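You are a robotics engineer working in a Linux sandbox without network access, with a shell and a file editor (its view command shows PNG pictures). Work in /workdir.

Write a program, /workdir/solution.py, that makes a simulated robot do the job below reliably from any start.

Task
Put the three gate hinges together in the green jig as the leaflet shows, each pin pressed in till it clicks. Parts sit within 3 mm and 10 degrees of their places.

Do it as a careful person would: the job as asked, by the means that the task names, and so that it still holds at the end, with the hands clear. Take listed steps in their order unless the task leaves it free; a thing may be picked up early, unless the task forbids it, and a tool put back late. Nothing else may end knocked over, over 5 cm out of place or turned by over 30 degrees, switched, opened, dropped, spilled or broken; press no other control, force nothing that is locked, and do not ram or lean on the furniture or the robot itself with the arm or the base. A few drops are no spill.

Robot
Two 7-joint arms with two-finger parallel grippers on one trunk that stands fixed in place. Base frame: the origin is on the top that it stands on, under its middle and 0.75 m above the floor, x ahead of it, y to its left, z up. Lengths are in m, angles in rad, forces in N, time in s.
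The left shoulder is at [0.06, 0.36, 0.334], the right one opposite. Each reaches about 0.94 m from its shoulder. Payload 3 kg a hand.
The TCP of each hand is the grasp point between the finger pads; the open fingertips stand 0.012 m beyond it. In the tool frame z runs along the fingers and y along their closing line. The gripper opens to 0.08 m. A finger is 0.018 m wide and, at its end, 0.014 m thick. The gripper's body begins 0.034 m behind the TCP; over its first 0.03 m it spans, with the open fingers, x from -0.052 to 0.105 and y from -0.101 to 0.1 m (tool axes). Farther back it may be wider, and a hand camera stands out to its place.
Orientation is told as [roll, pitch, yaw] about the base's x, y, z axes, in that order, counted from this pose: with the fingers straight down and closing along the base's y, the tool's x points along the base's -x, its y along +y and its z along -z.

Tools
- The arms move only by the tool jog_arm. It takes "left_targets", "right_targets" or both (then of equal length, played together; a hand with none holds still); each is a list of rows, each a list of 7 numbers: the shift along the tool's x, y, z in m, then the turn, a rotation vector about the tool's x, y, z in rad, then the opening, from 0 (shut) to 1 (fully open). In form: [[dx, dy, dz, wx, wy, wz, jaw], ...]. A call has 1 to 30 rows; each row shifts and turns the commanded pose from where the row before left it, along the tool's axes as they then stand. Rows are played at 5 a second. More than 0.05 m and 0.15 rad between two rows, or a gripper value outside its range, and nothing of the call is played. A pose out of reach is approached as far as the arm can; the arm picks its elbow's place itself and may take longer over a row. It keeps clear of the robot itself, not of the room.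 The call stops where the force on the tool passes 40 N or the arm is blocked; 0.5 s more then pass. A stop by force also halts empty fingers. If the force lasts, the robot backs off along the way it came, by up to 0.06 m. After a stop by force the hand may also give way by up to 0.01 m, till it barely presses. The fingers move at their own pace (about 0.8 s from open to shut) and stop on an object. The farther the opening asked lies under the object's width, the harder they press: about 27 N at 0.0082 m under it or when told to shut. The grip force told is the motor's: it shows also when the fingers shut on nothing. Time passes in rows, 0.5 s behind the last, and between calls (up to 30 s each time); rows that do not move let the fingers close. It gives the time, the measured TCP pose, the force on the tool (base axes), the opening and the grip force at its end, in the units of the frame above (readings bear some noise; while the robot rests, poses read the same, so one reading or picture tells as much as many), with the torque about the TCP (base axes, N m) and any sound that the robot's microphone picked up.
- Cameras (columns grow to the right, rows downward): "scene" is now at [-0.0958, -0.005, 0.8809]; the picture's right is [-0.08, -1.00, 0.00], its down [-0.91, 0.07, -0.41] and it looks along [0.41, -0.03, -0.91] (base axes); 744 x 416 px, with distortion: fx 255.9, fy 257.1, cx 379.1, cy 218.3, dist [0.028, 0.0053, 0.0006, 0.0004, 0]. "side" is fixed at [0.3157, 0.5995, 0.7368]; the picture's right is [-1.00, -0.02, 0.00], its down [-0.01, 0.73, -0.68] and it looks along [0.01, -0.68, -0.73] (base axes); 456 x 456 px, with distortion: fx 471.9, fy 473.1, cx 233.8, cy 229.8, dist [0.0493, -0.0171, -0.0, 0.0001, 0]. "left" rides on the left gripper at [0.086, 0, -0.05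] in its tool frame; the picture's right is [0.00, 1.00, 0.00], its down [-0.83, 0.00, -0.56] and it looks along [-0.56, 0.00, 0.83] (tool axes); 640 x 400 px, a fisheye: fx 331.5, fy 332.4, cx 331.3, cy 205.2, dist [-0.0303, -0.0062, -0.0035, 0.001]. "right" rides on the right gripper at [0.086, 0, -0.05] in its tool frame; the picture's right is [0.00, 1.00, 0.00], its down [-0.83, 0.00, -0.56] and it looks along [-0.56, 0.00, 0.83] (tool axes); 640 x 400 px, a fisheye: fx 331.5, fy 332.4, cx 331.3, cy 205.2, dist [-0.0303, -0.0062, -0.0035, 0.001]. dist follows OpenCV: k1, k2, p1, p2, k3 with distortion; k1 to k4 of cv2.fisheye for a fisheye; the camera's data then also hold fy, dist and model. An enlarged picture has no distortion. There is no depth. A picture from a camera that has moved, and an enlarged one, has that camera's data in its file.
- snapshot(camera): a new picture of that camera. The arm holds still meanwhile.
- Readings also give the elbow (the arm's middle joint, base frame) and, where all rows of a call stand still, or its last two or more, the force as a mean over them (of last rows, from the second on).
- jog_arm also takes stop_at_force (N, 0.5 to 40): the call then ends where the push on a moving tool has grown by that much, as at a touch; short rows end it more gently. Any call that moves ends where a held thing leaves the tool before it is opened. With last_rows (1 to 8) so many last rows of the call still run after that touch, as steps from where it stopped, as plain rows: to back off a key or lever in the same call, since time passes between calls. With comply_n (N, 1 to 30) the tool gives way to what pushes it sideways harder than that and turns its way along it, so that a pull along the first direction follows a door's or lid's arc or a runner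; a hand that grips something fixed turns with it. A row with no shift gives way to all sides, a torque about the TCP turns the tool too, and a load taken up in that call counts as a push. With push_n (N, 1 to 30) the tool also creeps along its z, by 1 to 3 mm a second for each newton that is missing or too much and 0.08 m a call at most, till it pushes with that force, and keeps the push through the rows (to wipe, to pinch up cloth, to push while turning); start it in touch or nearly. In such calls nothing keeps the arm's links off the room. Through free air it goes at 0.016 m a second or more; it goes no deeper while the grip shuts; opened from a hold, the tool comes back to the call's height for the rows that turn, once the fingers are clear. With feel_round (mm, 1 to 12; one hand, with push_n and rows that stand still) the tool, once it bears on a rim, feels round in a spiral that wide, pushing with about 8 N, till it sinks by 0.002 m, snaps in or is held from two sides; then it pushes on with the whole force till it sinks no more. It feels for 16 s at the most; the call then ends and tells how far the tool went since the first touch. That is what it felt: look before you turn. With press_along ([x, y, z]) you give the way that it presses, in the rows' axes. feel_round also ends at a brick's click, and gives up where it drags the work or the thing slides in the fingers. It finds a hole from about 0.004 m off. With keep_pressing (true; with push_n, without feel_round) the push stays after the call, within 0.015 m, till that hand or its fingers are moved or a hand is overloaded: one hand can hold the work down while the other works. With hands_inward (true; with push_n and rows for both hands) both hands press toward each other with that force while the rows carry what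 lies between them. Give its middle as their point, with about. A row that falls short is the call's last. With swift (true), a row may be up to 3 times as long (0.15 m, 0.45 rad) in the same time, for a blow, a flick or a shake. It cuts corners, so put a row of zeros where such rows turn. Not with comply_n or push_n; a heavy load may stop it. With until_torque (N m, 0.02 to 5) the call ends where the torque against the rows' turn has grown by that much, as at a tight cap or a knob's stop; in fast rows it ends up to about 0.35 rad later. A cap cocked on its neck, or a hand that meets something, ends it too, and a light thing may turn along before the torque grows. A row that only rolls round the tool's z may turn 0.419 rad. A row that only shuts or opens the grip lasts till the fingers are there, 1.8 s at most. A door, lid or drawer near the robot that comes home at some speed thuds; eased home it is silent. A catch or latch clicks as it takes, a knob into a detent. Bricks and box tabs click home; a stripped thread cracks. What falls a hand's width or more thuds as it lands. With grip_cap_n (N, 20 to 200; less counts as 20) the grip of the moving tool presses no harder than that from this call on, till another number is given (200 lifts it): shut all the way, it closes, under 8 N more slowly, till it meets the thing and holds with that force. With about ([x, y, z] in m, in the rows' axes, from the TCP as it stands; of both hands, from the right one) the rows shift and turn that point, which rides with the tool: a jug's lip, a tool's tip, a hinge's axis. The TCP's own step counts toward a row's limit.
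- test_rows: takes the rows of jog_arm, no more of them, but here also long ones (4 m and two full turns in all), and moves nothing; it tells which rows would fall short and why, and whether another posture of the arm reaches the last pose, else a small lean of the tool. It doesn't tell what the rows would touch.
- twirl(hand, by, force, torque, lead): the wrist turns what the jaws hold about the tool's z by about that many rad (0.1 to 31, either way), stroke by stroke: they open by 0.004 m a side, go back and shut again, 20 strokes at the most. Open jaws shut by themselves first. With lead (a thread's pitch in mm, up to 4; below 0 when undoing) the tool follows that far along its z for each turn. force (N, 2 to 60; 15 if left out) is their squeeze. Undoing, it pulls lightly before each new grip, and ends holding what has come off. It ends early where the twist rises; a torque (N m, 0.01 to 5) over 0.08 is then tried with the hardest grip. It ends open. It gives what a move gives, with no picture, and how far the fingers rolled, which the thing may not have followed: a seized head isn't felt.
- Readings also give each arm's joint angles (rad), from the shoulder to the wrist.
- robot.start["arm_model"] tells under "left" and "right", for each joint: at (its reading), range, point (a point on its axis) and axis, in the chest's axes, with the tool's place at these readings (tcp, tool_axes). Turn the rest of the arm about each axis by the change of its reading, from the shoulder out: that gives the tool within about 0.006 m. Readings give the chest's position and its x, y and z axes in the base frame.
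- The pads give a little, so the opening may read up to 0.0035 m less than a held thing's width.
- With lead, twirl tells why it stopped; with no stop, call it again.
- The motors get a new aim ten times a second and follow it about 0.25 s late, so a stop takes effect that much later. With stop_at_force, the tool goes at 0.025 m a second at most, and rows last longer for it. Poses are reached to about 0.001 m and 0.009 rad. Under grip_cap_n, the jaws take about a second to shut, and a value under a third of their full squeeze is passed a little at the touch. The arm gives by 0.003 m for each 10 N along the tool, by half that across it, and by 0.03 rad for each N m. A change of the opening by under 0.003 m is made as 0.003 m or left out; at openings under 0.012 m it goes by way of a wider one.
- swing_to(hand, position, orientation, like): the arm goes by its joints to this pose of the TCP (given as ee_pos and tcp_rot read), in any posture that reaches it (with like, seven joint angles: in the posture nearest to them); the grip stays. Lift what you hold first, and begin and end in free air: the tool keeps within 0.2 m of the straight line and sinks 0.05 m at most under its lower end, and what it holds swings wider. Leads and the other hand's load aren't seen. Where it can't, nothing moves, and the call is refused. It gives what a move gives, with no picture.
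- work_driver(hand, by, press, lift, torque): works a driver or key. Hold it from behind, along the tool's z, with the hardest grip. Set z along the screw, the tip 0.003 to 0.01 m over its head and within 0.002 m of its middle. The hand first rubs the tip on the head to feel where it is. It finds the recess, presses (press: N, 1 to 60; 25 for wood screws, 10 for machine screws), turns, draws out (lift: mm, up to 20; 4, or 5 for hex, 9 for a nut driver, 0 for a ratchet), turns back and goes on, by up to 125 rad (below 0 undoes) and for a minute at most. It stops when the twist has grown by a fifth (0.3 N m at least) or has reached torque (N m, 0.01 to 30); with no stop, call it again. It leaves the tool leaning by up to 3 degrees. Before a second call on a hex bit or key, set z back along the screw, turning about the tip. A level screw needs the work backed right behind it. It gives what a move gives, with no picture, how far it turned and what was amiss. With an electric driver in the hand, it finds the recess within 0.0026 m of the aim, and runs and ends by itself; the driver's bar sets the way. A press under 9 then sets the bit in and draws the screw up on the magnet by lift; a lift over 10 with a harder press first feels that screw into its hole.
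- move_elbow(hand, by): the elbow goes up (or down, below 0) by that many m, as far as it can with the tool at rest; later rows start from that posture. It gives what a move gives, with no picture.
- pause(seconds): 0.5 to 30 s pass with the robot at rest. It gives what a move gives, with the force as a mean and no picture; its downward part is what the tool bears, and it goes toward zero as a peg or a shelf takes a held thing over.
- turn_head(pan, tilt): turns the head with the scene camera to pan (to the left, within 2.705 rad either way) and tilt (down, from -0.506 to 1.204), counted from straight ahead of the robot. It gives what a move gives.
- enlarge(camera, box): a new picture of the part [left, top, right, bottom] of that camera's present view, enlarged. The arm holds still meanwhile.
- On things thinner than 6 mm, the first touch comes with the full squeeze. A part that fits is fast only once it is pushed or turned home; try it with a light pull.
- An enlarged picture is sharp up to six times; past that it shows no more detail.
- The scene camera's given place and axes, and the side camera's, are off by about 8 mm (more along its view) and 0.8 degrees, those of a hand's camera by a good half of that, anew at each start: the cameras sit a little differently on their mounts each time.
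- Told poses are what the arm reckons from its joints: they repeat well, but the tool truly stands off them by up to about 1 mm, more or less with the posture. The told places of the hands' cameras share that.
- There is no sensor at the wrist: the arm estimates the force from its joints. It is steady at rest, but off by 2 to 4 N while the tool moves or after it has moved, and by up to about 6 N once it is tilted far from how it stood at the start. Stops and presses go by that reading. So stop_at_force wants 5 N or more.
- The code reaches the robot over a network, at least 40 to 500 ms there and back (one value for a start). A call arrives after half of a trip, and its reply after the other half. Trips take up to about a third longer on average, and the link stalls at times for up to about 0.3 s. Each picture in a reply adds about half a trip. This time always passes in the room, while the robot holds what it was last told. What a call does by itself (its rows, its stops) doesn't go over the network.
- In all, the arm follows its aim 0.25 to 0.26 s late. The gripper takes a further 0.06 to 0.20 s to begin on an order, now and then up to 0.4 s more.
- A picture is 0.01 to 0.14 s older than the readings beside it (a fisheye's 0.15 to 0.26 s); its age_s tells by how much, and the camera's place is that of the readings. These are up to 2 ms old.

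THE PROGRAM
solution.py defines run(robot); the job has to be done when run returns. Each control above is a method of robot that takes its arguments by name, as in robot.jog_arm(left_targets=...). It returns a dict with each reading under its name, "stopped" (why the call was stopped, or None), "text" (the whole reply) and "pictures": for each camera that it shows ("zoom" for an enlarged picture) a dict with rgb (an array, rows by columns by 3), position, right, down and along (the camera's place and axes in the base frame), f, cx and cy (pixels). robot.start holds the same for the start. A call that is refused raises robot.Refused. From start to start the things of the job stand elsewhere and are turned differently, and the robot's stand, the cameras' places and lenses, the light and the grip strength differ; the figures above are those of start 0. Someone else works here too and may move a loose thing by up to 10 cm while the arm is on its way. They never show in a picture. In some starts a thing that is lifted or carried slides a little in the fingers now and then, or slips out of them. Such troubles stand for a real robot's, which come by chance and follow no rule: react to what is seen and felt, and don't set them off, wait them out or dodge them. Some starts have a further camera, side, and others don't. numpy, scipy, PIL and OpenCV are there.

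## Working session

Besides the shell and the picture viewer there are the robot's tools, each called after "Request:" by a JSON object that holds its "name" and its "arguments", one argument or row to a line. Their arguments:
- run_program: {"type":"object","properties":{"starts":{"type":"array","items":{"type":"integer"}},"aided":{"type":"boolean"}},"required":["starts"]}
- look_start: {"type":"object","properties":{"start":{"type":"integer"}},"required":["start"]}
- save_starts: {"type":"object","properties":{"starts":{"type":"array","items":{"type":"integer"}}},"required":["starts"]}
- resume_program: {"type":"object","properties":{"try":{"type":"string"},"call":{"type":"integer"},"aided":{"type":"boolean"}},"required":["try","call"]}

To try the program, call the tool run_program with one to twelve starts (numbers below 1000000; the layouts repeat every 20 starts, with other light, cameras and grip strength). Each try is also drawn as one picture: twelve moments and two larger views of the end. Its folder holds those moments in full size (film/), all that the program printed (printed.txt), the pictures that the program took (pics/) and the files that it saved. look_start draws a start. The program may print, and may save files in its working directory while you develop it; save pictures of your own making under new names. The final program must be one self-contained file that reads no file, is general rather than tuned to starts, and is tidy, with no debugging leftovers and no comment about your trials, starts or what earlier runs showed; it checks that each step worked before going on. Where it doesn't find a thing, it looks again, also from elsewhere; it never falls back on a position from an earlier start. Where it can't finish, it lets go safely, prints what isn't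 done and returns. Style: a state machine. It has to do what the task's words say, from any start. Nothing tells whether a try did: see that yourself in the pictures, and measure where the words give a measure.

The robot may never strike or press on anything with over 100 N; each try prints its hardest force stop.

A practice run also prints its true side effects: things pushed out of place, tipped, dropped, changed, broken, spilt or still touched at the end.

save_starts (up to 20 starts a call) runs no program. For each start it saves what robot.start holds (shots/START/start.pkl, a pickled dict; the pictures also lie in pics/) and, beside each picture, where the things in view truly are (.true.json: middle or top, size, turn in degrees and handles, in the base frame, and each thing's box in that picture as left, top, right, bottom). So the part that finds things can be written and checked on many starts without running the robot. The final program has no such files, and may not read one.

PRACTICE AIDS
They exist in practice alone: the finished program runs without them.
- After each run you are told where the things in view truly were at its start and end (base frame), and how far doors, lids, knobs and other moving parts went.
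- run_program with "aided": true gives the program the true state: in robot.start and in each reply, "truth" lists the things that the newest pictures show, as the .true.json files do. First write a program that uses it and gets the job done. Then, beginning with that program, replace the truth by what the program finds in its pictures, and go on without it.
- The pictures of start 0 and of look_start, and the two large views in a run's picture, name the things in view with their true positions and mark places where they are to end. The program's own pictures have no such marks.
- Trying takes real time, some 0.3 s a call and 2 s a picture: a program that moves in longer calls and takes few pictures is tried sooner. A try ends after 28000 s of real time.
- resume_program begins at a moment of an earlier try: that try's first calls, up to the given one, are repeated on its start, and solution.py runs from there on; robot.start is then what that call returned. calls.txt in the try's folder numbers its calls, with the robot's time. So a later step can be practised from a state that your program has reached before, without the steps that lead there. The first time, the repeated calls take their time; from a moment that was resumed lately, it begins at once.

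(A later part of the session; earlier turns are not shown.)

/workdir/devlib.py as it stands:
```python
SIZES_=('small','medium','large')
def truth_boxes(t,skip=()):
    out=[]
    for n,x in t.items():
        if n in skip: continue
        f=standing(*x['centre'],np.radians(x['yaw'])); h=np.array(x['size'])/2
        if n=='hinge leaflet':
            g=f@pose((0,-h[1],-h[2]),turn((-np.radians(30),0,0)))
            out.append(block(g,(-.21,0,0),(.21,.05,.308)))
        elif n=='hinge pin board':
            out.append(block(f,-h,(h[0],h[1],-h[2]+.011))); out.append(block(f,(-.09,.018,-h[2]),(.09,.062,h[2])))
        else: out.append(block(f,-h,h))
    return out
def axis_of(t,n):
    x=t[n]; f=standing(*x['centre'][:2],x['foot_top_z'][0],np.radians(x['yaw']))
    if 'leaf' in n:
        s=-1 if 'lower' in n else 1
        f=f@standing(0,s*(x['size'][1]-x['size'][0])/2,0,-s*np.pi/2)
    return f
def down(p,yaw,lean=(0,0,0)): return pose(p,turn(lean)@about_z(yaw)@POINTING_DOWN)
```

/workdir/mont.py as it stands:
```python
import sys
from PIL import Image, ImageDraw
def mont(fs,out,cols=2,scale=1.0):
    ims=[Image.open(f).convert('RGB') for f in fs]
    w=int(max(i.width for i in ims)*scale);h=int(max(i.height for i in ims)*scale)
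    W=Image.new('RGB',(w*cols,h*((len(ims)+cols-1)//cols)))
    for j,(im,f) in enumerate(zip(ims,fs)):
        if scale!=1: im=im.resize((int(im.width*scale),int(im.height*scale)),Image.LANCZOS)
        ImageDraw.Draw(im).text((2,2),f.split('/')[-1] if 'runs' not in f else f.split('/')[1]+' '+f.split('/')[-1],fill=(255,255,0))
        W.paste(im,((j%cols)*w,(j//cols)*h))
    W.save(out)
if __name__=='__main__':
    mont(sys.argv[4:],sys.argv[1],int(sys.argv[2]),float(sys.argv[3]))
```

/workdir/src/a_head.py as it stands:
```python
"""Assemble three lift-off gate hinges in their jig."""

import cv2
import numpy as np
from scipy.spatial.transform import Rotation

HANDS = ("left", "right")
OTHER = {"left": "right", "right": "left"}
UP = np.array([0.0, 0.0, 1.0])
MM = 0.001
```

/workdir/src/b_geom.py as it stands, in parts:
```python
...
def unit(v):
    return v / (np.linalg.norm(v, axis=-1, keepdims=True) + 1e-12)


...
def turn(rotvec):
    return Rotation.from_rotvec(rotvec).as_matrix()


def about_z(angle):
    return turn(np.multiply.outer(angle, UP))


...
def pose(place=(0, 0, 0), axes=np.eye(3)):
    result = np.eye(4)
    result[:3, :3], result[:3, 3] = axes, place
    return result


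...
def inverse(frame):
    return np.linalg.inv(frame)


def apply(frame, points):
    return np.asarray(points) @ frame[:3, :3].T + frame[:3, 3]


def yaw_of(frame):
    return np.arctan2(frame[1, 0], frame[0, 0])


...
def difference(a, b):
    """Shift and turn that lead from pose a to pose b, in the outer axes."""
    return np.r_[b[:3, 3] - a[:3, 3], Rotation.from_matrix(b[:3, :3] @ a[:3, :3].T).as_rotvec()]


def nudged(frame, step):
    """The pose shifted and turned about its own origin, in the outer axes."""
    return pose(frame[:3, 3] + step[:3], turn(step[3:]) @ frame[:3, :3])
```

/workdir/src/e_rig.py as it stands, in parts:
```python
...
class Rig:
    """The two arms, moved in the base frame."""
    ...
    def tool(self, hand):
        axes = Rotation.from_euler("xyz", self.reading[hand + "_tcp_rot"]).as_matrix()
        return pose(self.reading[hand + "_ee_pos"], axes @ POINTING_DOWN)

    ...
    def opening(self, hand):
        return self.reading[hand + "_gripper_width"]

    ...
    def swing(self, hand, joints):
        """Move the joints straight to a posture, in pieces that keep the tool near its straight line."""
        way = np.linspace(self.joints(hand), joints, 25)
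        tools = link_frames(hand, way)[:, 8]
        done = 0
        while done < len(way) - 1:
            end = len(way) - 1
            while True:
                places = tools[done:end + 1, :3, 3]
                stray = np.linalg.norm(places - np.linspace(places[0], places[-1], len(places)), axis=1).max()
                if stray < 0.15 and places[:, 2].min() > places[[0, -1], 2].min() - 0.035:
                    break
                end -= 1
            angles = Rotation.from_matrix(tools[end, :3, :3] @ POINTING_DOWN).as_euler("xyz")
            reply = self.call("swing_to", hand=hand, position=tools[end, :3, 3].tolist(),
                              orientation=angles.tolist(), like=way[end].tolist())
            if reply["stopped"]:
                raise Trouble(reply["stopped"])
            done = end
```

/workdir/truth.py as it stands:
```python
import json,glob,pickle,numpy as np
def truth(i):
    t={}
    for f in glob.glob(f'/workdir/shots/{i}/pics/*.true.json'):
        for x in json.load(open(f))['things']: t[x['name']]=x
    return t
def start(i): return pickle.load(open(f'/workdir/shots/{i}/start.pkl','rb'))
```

View /workdir/pics/z.png

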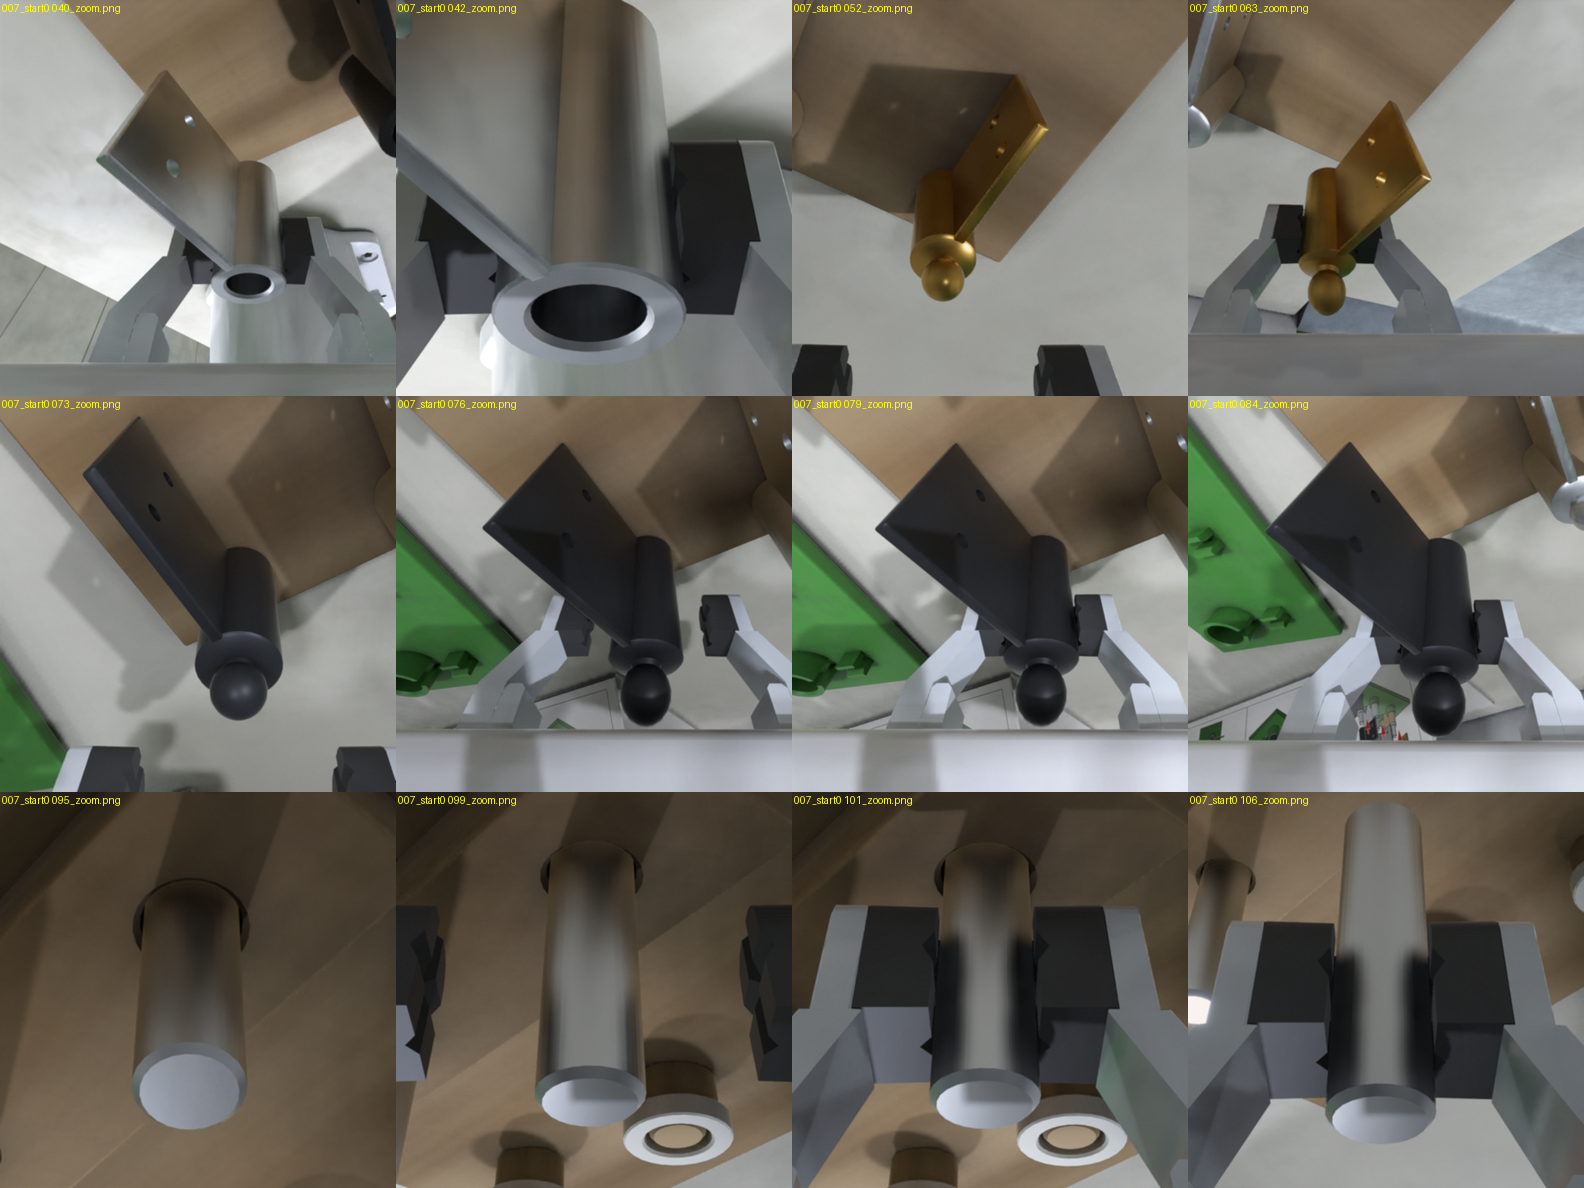

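```bash
cd /workdir && cat > src/f_shape.py <<'EOF'


# ---------------------------------------------------------------- shapes

class Shape:
    """The edges and the solid pieces of a thing, in its own frame."""

    def __init__(self):
        self.edges, self.solids, self.rods, self.balls = [], [], [], []

    def line(self, a, b, count=12):
        a, b = np.array(a, float), np.array(b, float)
        self.edges.append(np.c_[np.linspace(a, b, count + 2)[1:-1], np.tile(unit(b - a), (count, 1))])

    def frame(self, corners, count=12):
        for a, b in zip(corners, np.roll(corners, 1, 0)):
            self.line(a, b, count)

    def ring(self, radius, z, centre=(0, 0), gap=0.0, count=48):
        angle = gap + (np.arange(count) + 0.5) * 2 * (np.pi - gap) / count
        out = np.c_[np.cos(angle), np.sin(angle), 0 * angle]
        self.edges.append(np.c_[(*centre, z) + radius * out, np.cross(UP, out)])

    def slab(self, low, high):
        middle, half = np.add(high, low) / 2, np.subtract(high, low) / 2
        self.solids.append(lambda p: (np.abs(p - middle) - half).max(-1))

    def rod(self, radius, low, high, centre=(0, 0), bore=-1.0, outlined=True):
        def distance(p):
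            out = np.hypot(p[..., 0] - centre[0], p[..., 1] - centre[1])
            return np.max([out - radius, bore - out, low - p[..., 2], p[..., 2] - high], axis=0)
        self.solids.append(distance)
        if outlined:
            self.rods.append((radius, low, high, np.array(centre)))

    def ball(self, radius, z):
        self.solids.append(lambda p: np.linalg.norm(p - z * UP, axis=-1) - radius)
        self.balls.append((radius, z * UP))

    def outline(self, eye):
        """Points and directions of the edges, with the silhouettes seen from eye."""
        extra = Shape()
        for radius, low, high, centre in self.rods:
            dx, dy = eye[:2] - centre
            spread = np.arccos(min(1.0, radius / np.hypot(dx, dy)))
            for angle in np.arctan2(dy, dx) + np.array([-spread, spread]):
                side = centre + radius * np.array([np.cos(angle), np.sin(angle)])
                extra.line((*side, low), (*side, high), 2 + round((high - low) / 0.003))
        for radius, centre in self.balls:
            toward, near = unit(eye - centre), radius / np.linalg.norm(eye - centre)
            across = unit(np.cross(toward, (0.01, 0.02, 1)))
            out = turn(np.outer(np.arange(40) * np.pi / 20, toward)) @ across
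            extra.edges.append(np.c_[centre + radius * (near * toward + np.sqrt(1 - near ** 2) * out), np.cross(toward, out)])
        edges = np.concatenate(self.edges + extra.edges)
        return edges[:, :3], edges[:, 3:]

    def hides(self, points, eye, margin):
        """Which points lie behind this shape, grown by margin."""
        steps = np.geomspace(0.001, 0.16, 44)
        rays = points[:, None] + steps[:, None] * unit(eye - points)[:, None]
        hidden = np.zeros(len(points), bool)
        for distance in self.solids:
            hidden |= (distance(rays) < margin).any(1)
        return hidden
EOF
cat > src/h_sight.py <<'EOF'


# ---------------------------------------------------------------- fitting shapes to pictures

DIRECTIONS = 12


def camera_pose(picture):
    axes = Rotation.from_matrix(np.array([picture[k] for k in ("right", "down", "along")], float).T)
    return pose(picture["position"], axes.as_matrix())


def sample(image, pixels):
    pixels = np.asarray(pixels, np.float32)
    return cv2.remap(image, pixels[..., 0], pixels[..., 1], cv2.INTER_LINEAR, borderMode=cv2.BORDER_REPLICATE)


def edge_maps(image):
    """For each direction of an edge's normal, how clearly each pixel shows such an edge (0 to 1)."""
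    image = cv2.GaussianBlur(np.sqrt(image + 10), (0, 0), 0.6)
    gx, gy = (cv2.Sobel(image, cv2.CV_32F, 1 - i, i, scale=1 / 8) for i in range(2))
    xx, xy, yy = (gx * gx).sum(2), (gx * gy).sum(2), (gy * gy).sum(2)
    size = np.sqrt(xx + yy) + 1e-6
    clear = size / (size + 0.08 + cv2.blur(size, (7, 7)))
    angle = np.arange(DIRECTIONS, dtype=np.float32)[:, None, None] * np.float32(np.pi / DIRECTIONS)
    along = (xx * np.cos(angle) ** 2 + xy * np.sin(2 * angle) + yy * np.sin(angle) ** 2) / size ** 2
    return clear * (along ** 6 - 0.15)


class View:
    """A picture from a hand camera, with the pose that the arm reckons for it."""

    def __init__(self, picture, told_mount, mount, opening):
        self.image = np.asarray(picture["rgb"], np.float32)
        self.tool = camera_pose(picture) @ inverse(told_mount)
        self.mount, self.opening = mount, opening
        self.focal = np.array([picture["f"], picture.get("fy", picture["f"])])
        self.centre = np.array([picture["cx"], picture["cy"]])
        self.fisheye = picture["dist"] if picture.get("model") == "fisheye" else None
        self.size = np.array(self.image.shape[1::-1])

    @property
    def camera(self):
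        return self.tool @ self.mount

    def pixels(self, points):
        """Where points, given in the camera's frame, show in the picture."""
        if self.fisheye is None:
            return points[..., :2] / np.maximum(points[..., 2:], 1e-3) * self.focal + self.centre
        out = np.linalg.norm(points[..., :2], axis=-1, keepdims=True) + 1e-9
        angle = np.arctan2(out, points[..., 2:])
        bent = angle * np.polyval([*self.fisheye[::-1], 1], angle ** 2)
        return points[..., :2] * bent / out * self.focal + self.centre

    def holds(self, pixels, border=3):
        return ((pixels > border) & (pixels < self.size - 1 - border)).all(-1)


class Trace:
    """The edges of a shape that a view shows, if the shape stands at a given frame."""

    def __init__(self, view, shape, frame, screens):
        self.view = view
        camera = view.camera
        eye = apply(inverse(frame), camera[:3, 3])
        points, ways = shape.outline(eye)
        local = inverse(camera) @ frame
        shown = np.flatnonzero(view.holds(view.pixels(apply(local, points))))
        shown = shown[~shape.hides(points[shown], eye, -0.1 * MM)]
        for other, place in [*screens, (gripper_shape(view.opening), view.tool)]:
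            into = inverse(place) @ frame
            shown = shown[~other.hides(apply(into, points[shown]), apply(into, eye), 0.0)]
        self.shown, self.points, self.ways = shown, points[shown], ways[shown]
        self.scale = view.focal[0] / np.median(np.linalg.norm(points - eye, axis=1))

    def pixels(self, local):
        return self.view.pixels(apply(local, self.points))

    def normals(self, local):
        way = self.view.pixels(apply(local, self.points + 0.1 * MM * self.ways)) - self.pixels(local)
        return unit(way[:, ::-1] * (1, -1))

    def offsets(self, local, reach):
        """How far across each edge point the picture shows an edge (pixels), and how clearly."""
        if not len(self.points):
            return np.zeros(0), np.zeros(0)
        pixels, normals = self.pixels(local), self.normals(local)
        reach = max(reach * self.scale, 0.9)
        pace = max(1.0, reach / 6)
        steps = pace * np.arange(-int(2.5 * reach / pace) - 5, int(2.5 * reach / pace) + 6)
        across = pixels[:, None] + steps[:, None] * normals[:, None]
        along = normals[:, None, ::-1] * (1, -1) * max(0.8, 0.2 * MM * self.scale)
        profile = sum(sample(self.view.image, across + k * along) for k in range(-2, 3)) / 5
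        profile = gaussian_filter1d(profile, 1.0, axis=1, mode="nearest")
        slope = np.linalg.norm(np.gradient(profile, axis=1), axis=2) / np.sqrt(profile.mean(2) + 10)
        before, at, after = slope[:, :-2], slope[:, 1:-1], slope[:, 2:]
        floor = minimum_filter1d(slope, 9, axis=1)[:, 1:-1]
        rise = (at - floor) * ((at > before) & (at >= after))
        clear = rise ** 2 / (rise ** 2 + (0.1 + 0.15 * maximum_filter1d(slope, 9, axis=1)[:, 1:-1]) ** 2)
        places = steps[1:-1] + pace * np.clip((after - before) / (4 * at - 2 * before - 2 * after + 1e-9), -1, 1)
        best = np.arange(len(pixels)), (clear * np.exp(-0.5 * (places / reach) ** 2)).argmax(1)
        return places[best], clear[best]


def settle(traces, locals_of, values, spreads, reaches=(0.8 * MM, 0.5 * MM, 0.3 * MM, 0.2 * MM)):
    """Adjust values till the traces lie on edges; locals_of(values) gives their frames in the cameras.

    Values are expected within spreads of zero. Gives them with the share of edge points that is borne out."""
    values = np.array(values, float)
    for reach in reaches:
        rows, gaps, weights, widths = [], [], [], []
        trials = [locals_of(values + step) for step in np.diag(np.full(len(values), 1e-5))]
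        for i, (trace, local) in enumerate(zip(traces, locals_of(values))):
            gap, clear = trace.offsets(local, reach)
            moves = np.stack([trace.pixels(trial[i]) for trial in trials], 2) - trace.pixels(local)[..., None]
            rows.append(np.einsum("ni,nij->nj", trace.normals(local), moves) / 1e-5 / trace.scale)
            gaps.append(gap / trace.scale)
            weights.append(clear)
            widths.append(np.full(len(gap), 0.6 / trace.scale))
        rows, gaps, weights, widths = map(np.concatenate, (rows, gaps, weights, widths))
        step = np.zeros(len(values))
        for narrowing in (1.0, 0.7, 0.5, 0.5):
            width = np.maximum(reach * narrowing, widths)
            weight = weights / (1 + ((gaps - rows @ step) / width) ** 2) ** 2 / (4 * width) ** 2
            normal = rows.T @ (weight[:, None] * rows) + np.diag(spreads ** -2.0)
            step = np.linalg.solve(normal, rows.T @ (weight * gaps) - values / spreads ** 2)
        values = values + step
    borne = weights * np.exp(-0.5 * ((gaps - rows @ step) / np.maximum(0.15 * MM, widths)) ** 2)
    return values, borne.sum() / max(len(borne), 30)


def likely_shifts(traces, locals_of, spreads, grain, count):
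    """The few sets of values, within about twice their spreads, that best lay the traces on edges."""
    origin, random, tables = np.zeros(len(spreads)), np.random.default_rng(0), []
    trials = [locals_of(step * 0.1) for step in np.diag(spreads)]
    for i, (trace, local) in enumerate(zip(traces, locals_of(origin))):
        shrink = min(1.0, 1 / (grain * trace.scale))
        maps = edge_maps(cv2.resize(trace.view.image, None, fx=shrink, fy=shrink, interpolation=cv2.INTER_AREA))
        normals, pixels = trace.normals(local), trace.pixels(local)
        layer = np.round(np.arctan2(normals[:, 1], normals[:, 0]) * DIRECTIONS / np.pi).astype(int) % DIRECTIONS
        moves = np.stack([trace.pixels(trial[i]) - pixels for trial in trials]) * 10 * shrink
        tables.append((np.pad(maps, ((0, 0), (1, 1), (1, 1))), layer, (pixels + 0.5) * shrink + 1, moves))

    def merits(shifts):
        total = 0.0
        for maps, layer, pixels, moves in tables:
            places = (pixels + np.tensordot(shifts, moves, 1)).astype(int)
            columns, rows = np.clip(places[..., 0], 0, maps.shape[2] - 1), np.clip(places[..., 1], 0, maps.shape[1] - 1)
            total = total + maps[layer, rows, columns].sum(1)
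        return total / max(30, sum(len(table[1]) for table in tables)) - 0.004 * (shifts ** 2).sum(1)

    moves = np.concatenate([table[3] for table in tables], 1).reshape(len(spreads), -1)
    metric = moves @ moves.T / max(1, moves.shape[1] / 2)
    blur = np.linalg.cholesky(np.linalg.inv(metric + np.eye(len(spreads))))
    shifts = random.normal(size=(4000, len(spreads))) * random.uniform(0.3, 1.5, (4000, 1))
    for keep, wander in ((200, 2.0), (100, 1.0), (60, 0.5)):
        shifts = shifts[np.argsort(-merits(shifts))[:keep]]
        near = np.repeat(shifts, 10, 0)
        shifts = np.r_[shifts, near + wander * random.normal(size=near.shape) @ blur.T]
    found = []
    for shift in shifts[np.argsort(-merits(shifts))]:
        if len(found) < count and all((shift - other) @ metric @ (shift - other) > 1 for other in found):
            found.append(shift)
    return [shift * spreads for shift in found]


def locate(views, shape, frame, spreads, screens=(), axes=np.eye(3), grain=0.7 * MM):
    """The frame near the given one in which the views best show the shape, and how well they do (0 to 1).

    spreads tell how far off it may be: three shifts along, then three turns about, the given axes."""
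    spreads, basis = np.maximum(spreads, 1e-6), np.kron(np.eye(2), axes)

    def placed(values):
        return nudged(frame, basis @ values)

    def locals_of(values):
        return [inverse(view.camera) @ placed(values) for view in views]

    def traces_at(values):
        return [Trace(view, shape, placed(values), screens) for view in views]

    origin = np.zeros(6)
    traces = traces_at(origin)
    if sum(len(trace.points) for trace in traces) < 10:
        return frame, 0.0
    fits = [settle(traces_at(values), locals_of, values, spreads)
            for values in likely_shifts(traces, locals_of, spreads, grain, 4)]
    fits.append(settle(traces, locals_of, origin, spreads))
    values, _ = max(fits, key=lambda fit: fit[1] - 0.004 * ((fit[0] / spreads) ** 2).sum())
    values, share = settle(traces_at(values), locals_of, values, spreads, (0.3 * MM, 0.2 * MM, 0.2 * MM))
    return placed(values), share
EOF
sed -i 's/^from scipy.spatial.transform import Rotation/from scipy.ndimage import gaussian_filter1d, maximum_filter1d, minimum_filter1d\nfrom scipy.spatial.transform import Rotation/' src/a_head.py
cat > dimshapes.py <<'EOF'
# parameterised shapes (dev): all in mm
def gripper_shape(opening):
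    s=Shape(); s.slab((-.034,-.104,-.1),(.034,.104,-.033))
    for side in (-1,1):
        for (a,b,lo,hi,w) in ((0,.015,-.012,.0125,.0105),(.008,.028,-.04,-.008,.012)):
            y=sorted(side*(opening/2+np.array([a,b]))); s.slab((-w,y[0],lo),(w,y[1],hi))
    return s
JD=dict(L=130,W=65,plate=12,top=28,pitch=85,sy=-14,r0=11,r1=12.5,r2=14,o0=16,o1=17.5,o2=19,ch=1.5,chz=2,g0=34,g1=34,g2=34,gl=14,gin=4,gout=7.5,gtop=28,ggap=2.5,gch=2)
def jig_of(d):
    d={k:v*MM for k,v in d.items()}; s=Shape(); D=type('D',(),d)
    for z in (0,D.plate): s.frame([(a*D.L,b*D.W,z) for a,b in ((-1,-1),(1,-1),(1,1),(-1,1))],30)
    s.slab((-D.L,-D.W,0),(D.L,D.W,D.plate))
    # own frame here: blades along +y
    for i in range(3):
        c=((i-1)*D.pitch,D.sy); r=d['r%d'%i]; o=d['o%d'%i]; n=len(s.edges)
        for rad,z in ((o,D.top),(r+D.ch,D.top),(r,D.top-D.chz),(o,D.plate)): s.ring(rad,z,(0,0),.45)
        for k in range(n,len(s.edges)):
            e=s.edges[k]; R=about_z(np.pi/2); s.edges[k]=np.c_[e[:,:3]@R.T+(*c,0),e[:,3:]@R.T]
        s.rod(o,D.plate,D.top,c,r+D.ch)
        g=c[1]+d['g%d'%i]
        for side in (-1,1):
            s.frame([(c[0]+side*a,b,D.gtop) for a,b in ((D.gin,g),(D.gout,g),(D.gout,g+D.gl),(D.gin,g+D.gl))],6)
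            s.line((c[0]+side*D.ggap,g,D.gtop-D.gch),(c[0]+side*D.ggap,g+D.gl,D.gtop-D.gch),6)
            s.frame([(c[0]+side*a,b,D.plate) for a,b in ((D.ggap,g),(D.gout,g),(D.gout,g+D.gl),(D.ggap,g+D.gl))],4)
            x=sorted((c[0]+side*D.gin,c[0]+side*D.gout)); s.slab((x[0],g,0),(x[1],g+D.gl,D.gtop))
    return s
EOF
cat > dev.py <<'EOF'
import glob,pickle,time
for f in sorted(glob.glob('/workdir/src/[a-h]_*.py')): exec(compile(open(f).read(),f,'exec'))
exec(open('/workdir/devlib.py').read())
from truth import truth,start
np.set_printoptions(precision=3,suppress=True,linewidth=200)
def load(run):
    """list of (index, hand, View) of a logged run"""
    L=pickle.load(open(f'/workdir/runs/{run}/log.pkl','rb'))
    class R: start=L[0][2]
    rig=Rig(R); told={h:inverse(rig.tool(h))@camera_pose(R.start['pictures'][h]) for h in HANDS}; out=[]
    for i,(n,k,r) in enumerate(L[1:],1):
        if 'left_ee_pos' in r: rig.reading=r
        if k.get('camera') in HANDS:
            h=k['camera']; p=list(r['pictures'].values())[0]; v=View(p,told[h],told[h],rig.opening(h)); v.hand=h; v.i=i; out.append(v)
    return out,told,L
def draw(view,items,screens=(),up=1):
    im=np.clip(view.image,0,255).astype(np.uint8).copy()
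    if up!=1: im=cv2.resize(im,None,fx=up,fy=up,interpolation=cv2.INTER_CUBIC)
    for shape,frame in items:
        t=Trace(view,shape,frame,screens); loc=inverse(view.camera)@frame
        gap,clear=t.offsets(loc,.2*MM); ok=clear*np.exp(-.5*(gap/max(.6,.15*MM*t.scale))**2)
        for p,o in zip(t.pixels(loc),ok): cv2.circle(im,tuple(int(v*16) for v in (p+.5)*up-.5),20,(0,255,255) if o>.4 else (255,0,0),-1,cv2.LINE_AA,4)
    return im
def sheet(ims,cols,size=480,out='/workdir/pics/z.png'):
    rows=(len(ims)+cols-1)//cols; W=np.zeros((rows*size,cols*size,3),np.uint8)
    for j,im in enumerate(ims):
        k=size/max(im.shape[:2]); im=cv2.resize(im,None,fx=k,fy=k,interpolation=cv2.INTER_AREA)[:size,:size]
        W[j//cols*size:j//cols*size+im.shape[0],j%cols*size:j%cols*size+im.shape[1]]=im
    cv2.imwrite(out,W[...,::-1])
EOF
cat > t1.py <<'EOF'
from dev import *
import dev
exec(open('dimshapes.py').read()); dev.gripper_shape=gripper_shape
V,told,L=load('006_start6'); t=truth(6); J=axis_of(t,'hinge jig'); s=jig_of(JD); ims=[]
for v in V[:8]:
    t0=time.time(); f,q=locate([v],s,J,np.array([.005,.005,.004,.008,.008,.02]),grain=1.2*MM); print(v.i,difference(J,f)*1000,q,time.time()-t0); ims.append(draw(v,[(s,f)]))
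sheet(ims[:6],3)
EOF
python3 t1.py
```

```text
7 [-2.377  2.357 -2.212 -0.011  3.969  1.767] 0.3931665144629378 0.432140588760376
8 [-1.688  2.168 -1.21   0.191  0.524  2.65 ] 0.4248039052161252 0.11248540878295898
9 [-1.851  2.337 -1.215  0.453 -0.678 -5.347] 0.48975565457767856 0.10225296020507812
10 [ -1.622   3.627  -1.327   0.765  -0.208 -11.711] 0.44899747935886825 0.11014914512634277
12 [-3.646 -2.766 -1.977  1.45   1.865  3.472] 0.46448064904650666 0.2123274803161621
13 [ -3.118  -2.622  -1.219   0.131   0.144 -13.164] 0.6175340101818104 0.10324335098266602
15 [ 1.964 -3.738 -2.222 -2.569 -2.082  0.247] 0.42477171659783125 0.3432755470275879
16 [ 1.813 -3.372 -1.505 -0.643  1.57   6.901] 0.4404643914441705 0.10671448707580566
```

View /workdir/pics/z.png

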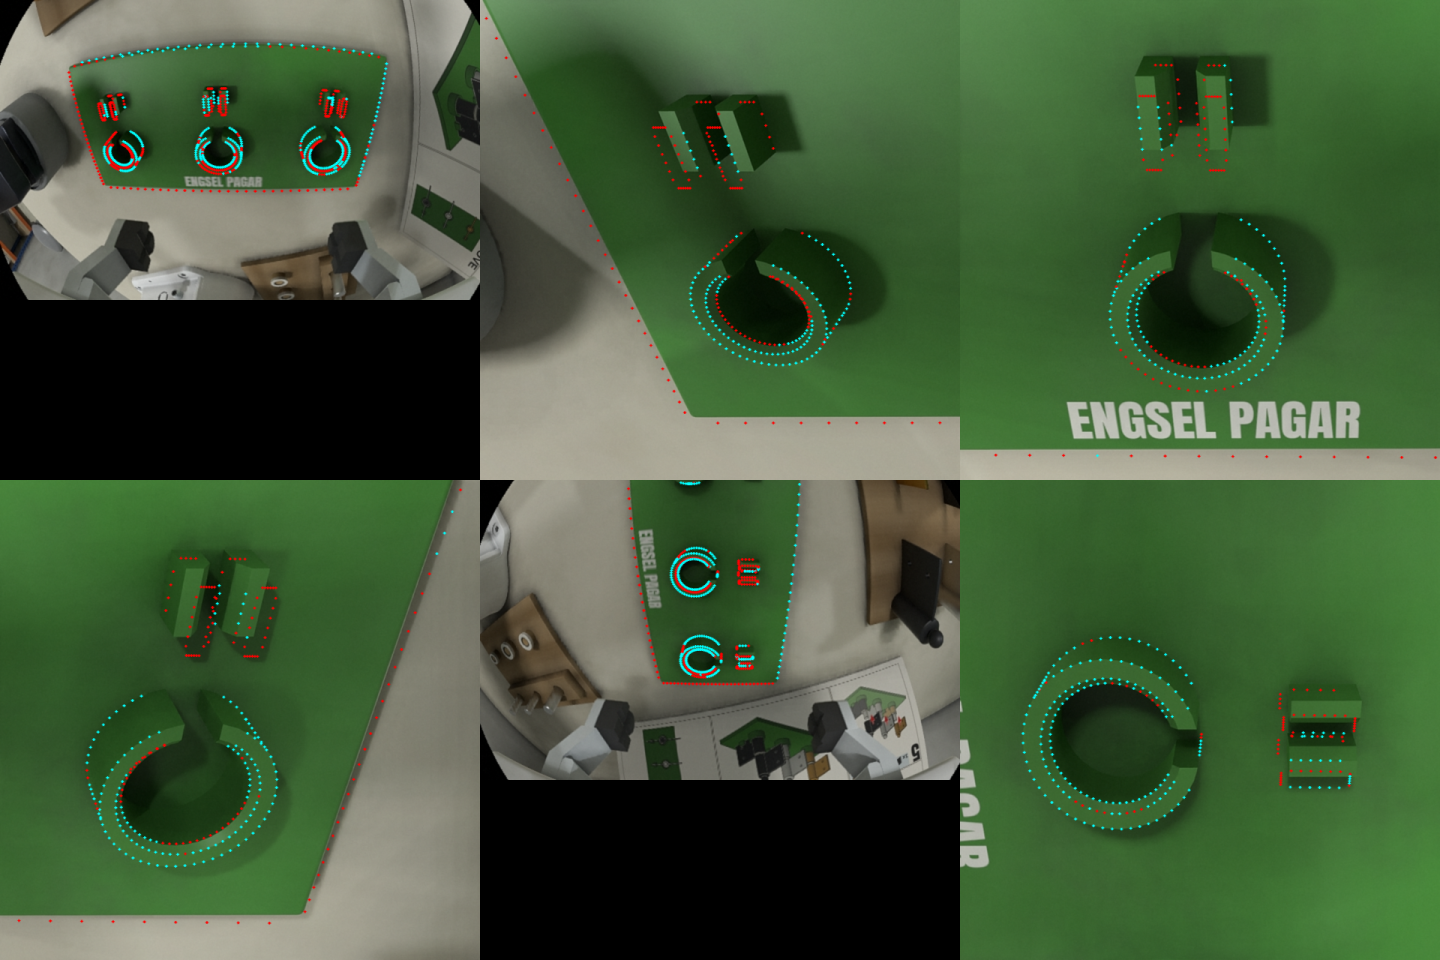

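```bash
cd /workdir && cat > dimfit.py <<'EOF'
from dev import *
import dev
exec(open('dimshapes.py').read()); dev.gripper_shape=gripper_shape
class DT(Trace):
    def pixels(s,l): return s.view.pixels(apply(l[0],l[1][0][s.shown]))
    def normals(s,l):
        way=s.view.pixels(apply(l[0],l[1][0][s.shown]+1e-4*l[1][1][s.shown]))-s.pixels(l); return unit(way[:,::-1]*(1,-1))
if __name__=='__main__':
  import sys
  D0=dict(JD); D0.update(gtop=24,gin=3.7,gout=7.3,sy=-14.5,gch=2,ggap=2.2)
  for run,st in (('006_start6',6),('007_start0',0)):
    V,told,L=load(run); V=[v for v in V if v.i<=(40 if st==6 else 20)]; J=axis_of(truth(st),'hinge jig')
    keys=[k for k in D0 if k not in ('top','L')]
    groups=sorted({tuple(v.tool[:3,3].round(3))+(round(yaw_of(v.tool),1),) for v in V}); gi=[groups.index(tuple(v.tool[:3,3].round(3))+(round(yaw_of(v.tool),1),)) for v in V]
    G=len(groups); s=jig_of(D0); eps=[]
    fs=[locate([v for v,g in zip(V,gi) if g==k],s,J,np.array([.005,.005,.004,.008,.008,.02]),grain=1.2*MM)[0] for k in range(G)]
    def dims(x): return {**D0,**{k:D0[k]+x[6*G+j]*1000 for j,k in enumerate(keys)}}
    cache={}
    def locs(x):
        key=x[6*G:].tobytes()
        if key not in cache:
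            sh=jig_of(dims(x)); cache[key]=[sh.outline(apply(inverse(fs[g]),v.camera[:3,3])) for v,g in zip(V,gi)]
        return [(inverse(v.camera)@nudged(fs[g],x[6*g:6*g+6]),o) for v,g,o in zip(V,gi,cache[key])]
    x=np.zeros(6*G+len(keys)); sp=np.r_[np.tile([.005]*3+[.02]*3,G),[.003]*len(keys)]
    for reaches in ((1.5e-3,1.2e-3,1e-3),(.8e-3,.6e-3,.5e-3),(.4e-3,.3e-3,.2e-3),(.2e-3,.2e-3)):
        sh=jig_of(dims(x)); T=[DT(v,sh,nudged(fs[g],x[6*g:6*g+6]),()) for v,g in zip(V,gi)]
        x,q=settle(T,locs,x,sp,reaches); cache.clear()
    print(run,q,{k:round(float(v),2) for k,v in dims(x).items()})
    F=[nudged(fs[g],x[6*g:6*g+6]) for g in range(G)]
    for f in F: print(difference(J,f)*1000)
    # hand-eye from the per-view poses
    from scipy.optimize import least_squares
    tools=[V[gi.index(g)].tool for g in range(G)]; m=told['right']
    def res(p):
        return np.concatenate([difference(nudged(J,p[6:]),T@m@nudged(np.eye(4),p[:6])@inverse(T@m)@f)*(1,1,1,.1,.1,.1) for T,f in zip(tools,F)]+[p[8:11]*(10,1,1)])*1000
    r=least_squares(res,np.zeros(12)); print('mount',r.x[:6]*1000,'jig',r.x[6:]*1000); print(r.fun[:-3].reshape(-1,6))
    if st==6: sheet([draw(v,[(jig_of(dims(x)),F[g])]) for v,g in zip(V,gi)][:6],3)
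EOF
time python3 dimfit.py
```

```text
006_start6 0.5905960720113733 {'L': 130.0, 'W': 64.42, 'plate': 11.82, 'top': 28.0, 'pitch': 85.76, 'sy': -15.17, 'r0': 11.05, 'r1': 12.59, 'r2': 14.09, 'o0': 16.22, 'o1': 17.74, 'o2': 19.25, 'ch': 1.55, 'chz': 1.53, 'g0': 36.22, 'g1': 36.26, 'g2': 36.25, 'gl': 14.23, 'gin': 4.58, 'gout': 8.14, 'gtop': 22.9, 'ggap': 2.54, 'gch': 3.01}
[ 2.105  2.466 -3.187  2.779 -0.786  3.433]
[-3.147  0.23  -3.142  2.877  1.266  4.279]
[ 3.214  0.134 -2.651 -1.485 -0.301  2.258]
[ 2.147 -1.748 -3.001  0.271 -0.514  3.852]
[ 2.643  2.822 -3.243  0.1   -2.692  0.366]
[-2.563 -2.026 -3.4   -1.517  9.962  0.867]
[-2.355  2.358 -3.192  1.856 -0.534  4.29 ]
mount [ -5.654   2.439  -1.867  -2.249  55.727 -79.541] jig [ 0.05  -1.691 -0.     0.035  0.074 99.873]
[[-0.185 -0.087 -0.025  0.247  0.185  0.067]
 [ 0.091 -0.015 -0.074  0.11  -0.116  0.151]
 [ 0.074 -0.173  0.508  0.003  0.185 -0.051]
 [-0.134  0.196  0.106  0.236 -0.026  0.11 ]
 [ 0.324  0.332 -0.083 -0.001 -0.031 -0.239]
 [-0.183 -0.026 -0.341 -0.198  0.684 -0.19 ]
 [ 0.014 -0.227 -0.092 -0.085 -0.123  0.152]]Traceback (most recent call last):
  File "/workdir/dimfit.py", line 27, in <module>
    x,q=settle(T,locs,x,sp,reaches); cache.clear()
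        ~~~~~~^^^^^^^^^^^^^^^^^^^^^
  File "/workdir/src/h_sight.py", line 114, in settle
    gap, clear = trace.offsets(local, reach)
                 ~~~~~~~~~~~~~^^^^^^^^^^^^^^
  File "/workdir/src/h_sight.py", line 87, in offsets
    pixels, normals = self.pixels(local), self.normals(local)
                      ~~~~~~~~~~~^^^^^^^
  File "/workdir/dimfit.py", line 5, in pixels
    def pixels(s,l): return s.view.pixels(apply(l[0],l[1][0][s.shown]))
                                                     ~~~~~~~^^^^^^^^^
IndexError: index 1134 is out of bounds for axis 0 with size 1134

real	0m11.381s
user	0m15.039s
sys	0m0.632s
```

View /workdir/pics/z.png

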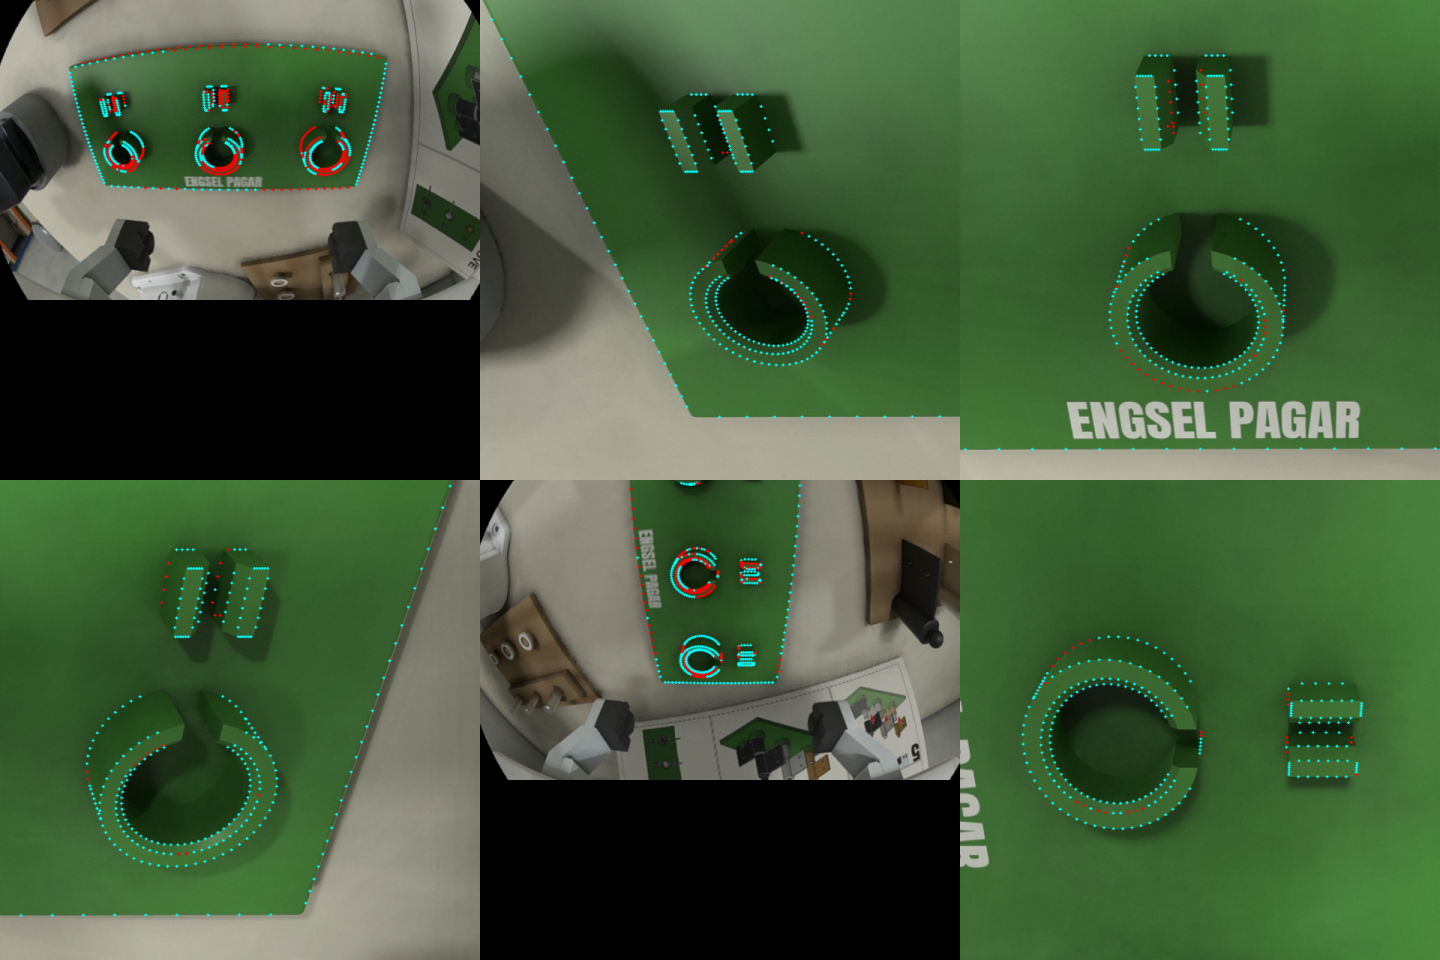

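```bash
cd /workdir && sed -i 's/2 + round((high - low) \/ 0.003))/12)/' src/f_shape.py && sed -i 's/for z in (0,D.plate): s.frame(\[(a\*D.L,b\*D.W,z)/for z,e in ((0,D.e),(D.plate,0)): s.frame([(a*(D.L+e),b*(D.W+e),z)/; s/JD=dict(/JD=dict(e=0,/' dimshapes.py && sed -i "s/D0.update(gtop=24.*/D0.update(L=129,W=64,e=.5,plate=12,sy=-15,r0=10.95,r1=12.45,r2=13.95,o0=16.05,o1=17.55,o2=19.05,ch=1.5,chz=1.5,g0=36,g1=36,g2=36,gl=14,gin=4.5,gout=8,gtop=23,ggap=2.5,gch=3)/; s/('top','L')/('top','pitch')/; s/V=\[v for v in V if v.i<=/V=[v for v in V if v.fisheye is None and v.i<=/" dimfit.py && python3 dimfit.py
```

```text
006_start6 0.7934139715448011 {'e': 0.61, 'L': 128.81, 'W': 63.74, 'plate': 12.02, 'top': 28.0, 'pitch': 85.0, 'sy': -14.99, 'r0': 10.96, 'r1': 12.48, 'r2': 13.97, 'o0': 16.08, 'o1': 17.59, 'o2': 19.09, 'ch': 1.55, 'chz': 1.51, 'g0': 35.91, 'g1': 35.94, 'g2': 35.93, 'gl': 14.11, 'gin': 4.54, 'gout': 8.07, 'gtop': 22.95, 'ggap': 2.51, 'gch': 2.98}
[ 2.953  2.137 -1.684  3.006 -1.181  3.146]
[-3.272  0.874 -1.949  2.617  1.326  4.264]
[ 3.522 -0.352 -1.694  2.575 -1.091  4.212]
[ 2.022 -2.465 -1.623  1.086 -0.754  3.91 ]
[-2.846 -1.77  -1.938  0.174  1.061  3.946]
[-1.901  3.001 -1.812  1.745 -0.49   4.304]
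mount [ -10.035    2.912   -0.161   -0.144   84.645 -122.829] jig [  0.309  -2.769  -0.      0.097  -0.019 153.131]
[[ 0.025 -0.001  0.112  0.264 -0.047 -0.081]
 [ 0.021  0.036 -0.186  0.224  0.024  0.03 ]
 [ 0.057  0.027  0.117  0.25   0.04   0.025]
 [-0.037  0.053  0.168  0.078 -0.025 -0.005]
 [-0.082 -0.031 -0.163  0.063  0.024 -0.002]
 [ 0.015 -0.085 -0.049  0.106 -0.132  0.034]]
007_start0 0.7643480055155865 {'e': 0.5, 'L': 128.74, 'W': 63.65, 'plate': 12.1, 'top': 28.0, 'pitch': 85.0, 'sy': -15.02, 'r0': 10.95, 'r1': 12.46, 'r2': 13.96, 'o0': 16.11, 'o1': 17.6, 'o2': 19.1, 'ch': 1.55, 'chz': 1.53, 'g0': 35.9, 'g1': 35.95, 'g2': 35.91, 'gl': 14.14, 'gin': 4.54, 'gout': 8.08, 'gtop': 22.93, 'ggap': 2.46, 'gch': 2.88}
[ 1.532  2.565 -4.934  0.826 -1.73  -7.743]
[-1.666  1.287 -5.17   1.962  1.22  -7.734]
[-0.643 -2.161 -4.9    0.077  0.208 -7.677]
[ 2.911 -1.072 -4.954 -1.845  0.26  -8.606]
mount [ -2.105   0.861  -5.545   0.895  14.084 -18.54 ] jig [ 0.52   0.157 -0.     0.008  0.001 15.31 ]
[[-0.126  0.085  0.058  0.04  -0.021  0.019]
 [ 0.139 -0.003 -0.181  0.049  0.088  0.021]
 [-0.057 -0.011  0.095  0.038 -0.127  0.026]
 [ 0.043 -0.072  0.028 -0.044  0.072 -0.066]]
```

```bash
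cd /workdir && d=runs/007_start0/pics; python3 mont.py pics/z.png 3 0.85 $d/029_zoom.png $d/031_zoom.png $d/053_zoom.png $d/056_zoom.png $d/074_zoom.png $d/085_zoom.png
```

```text
(no output)
```

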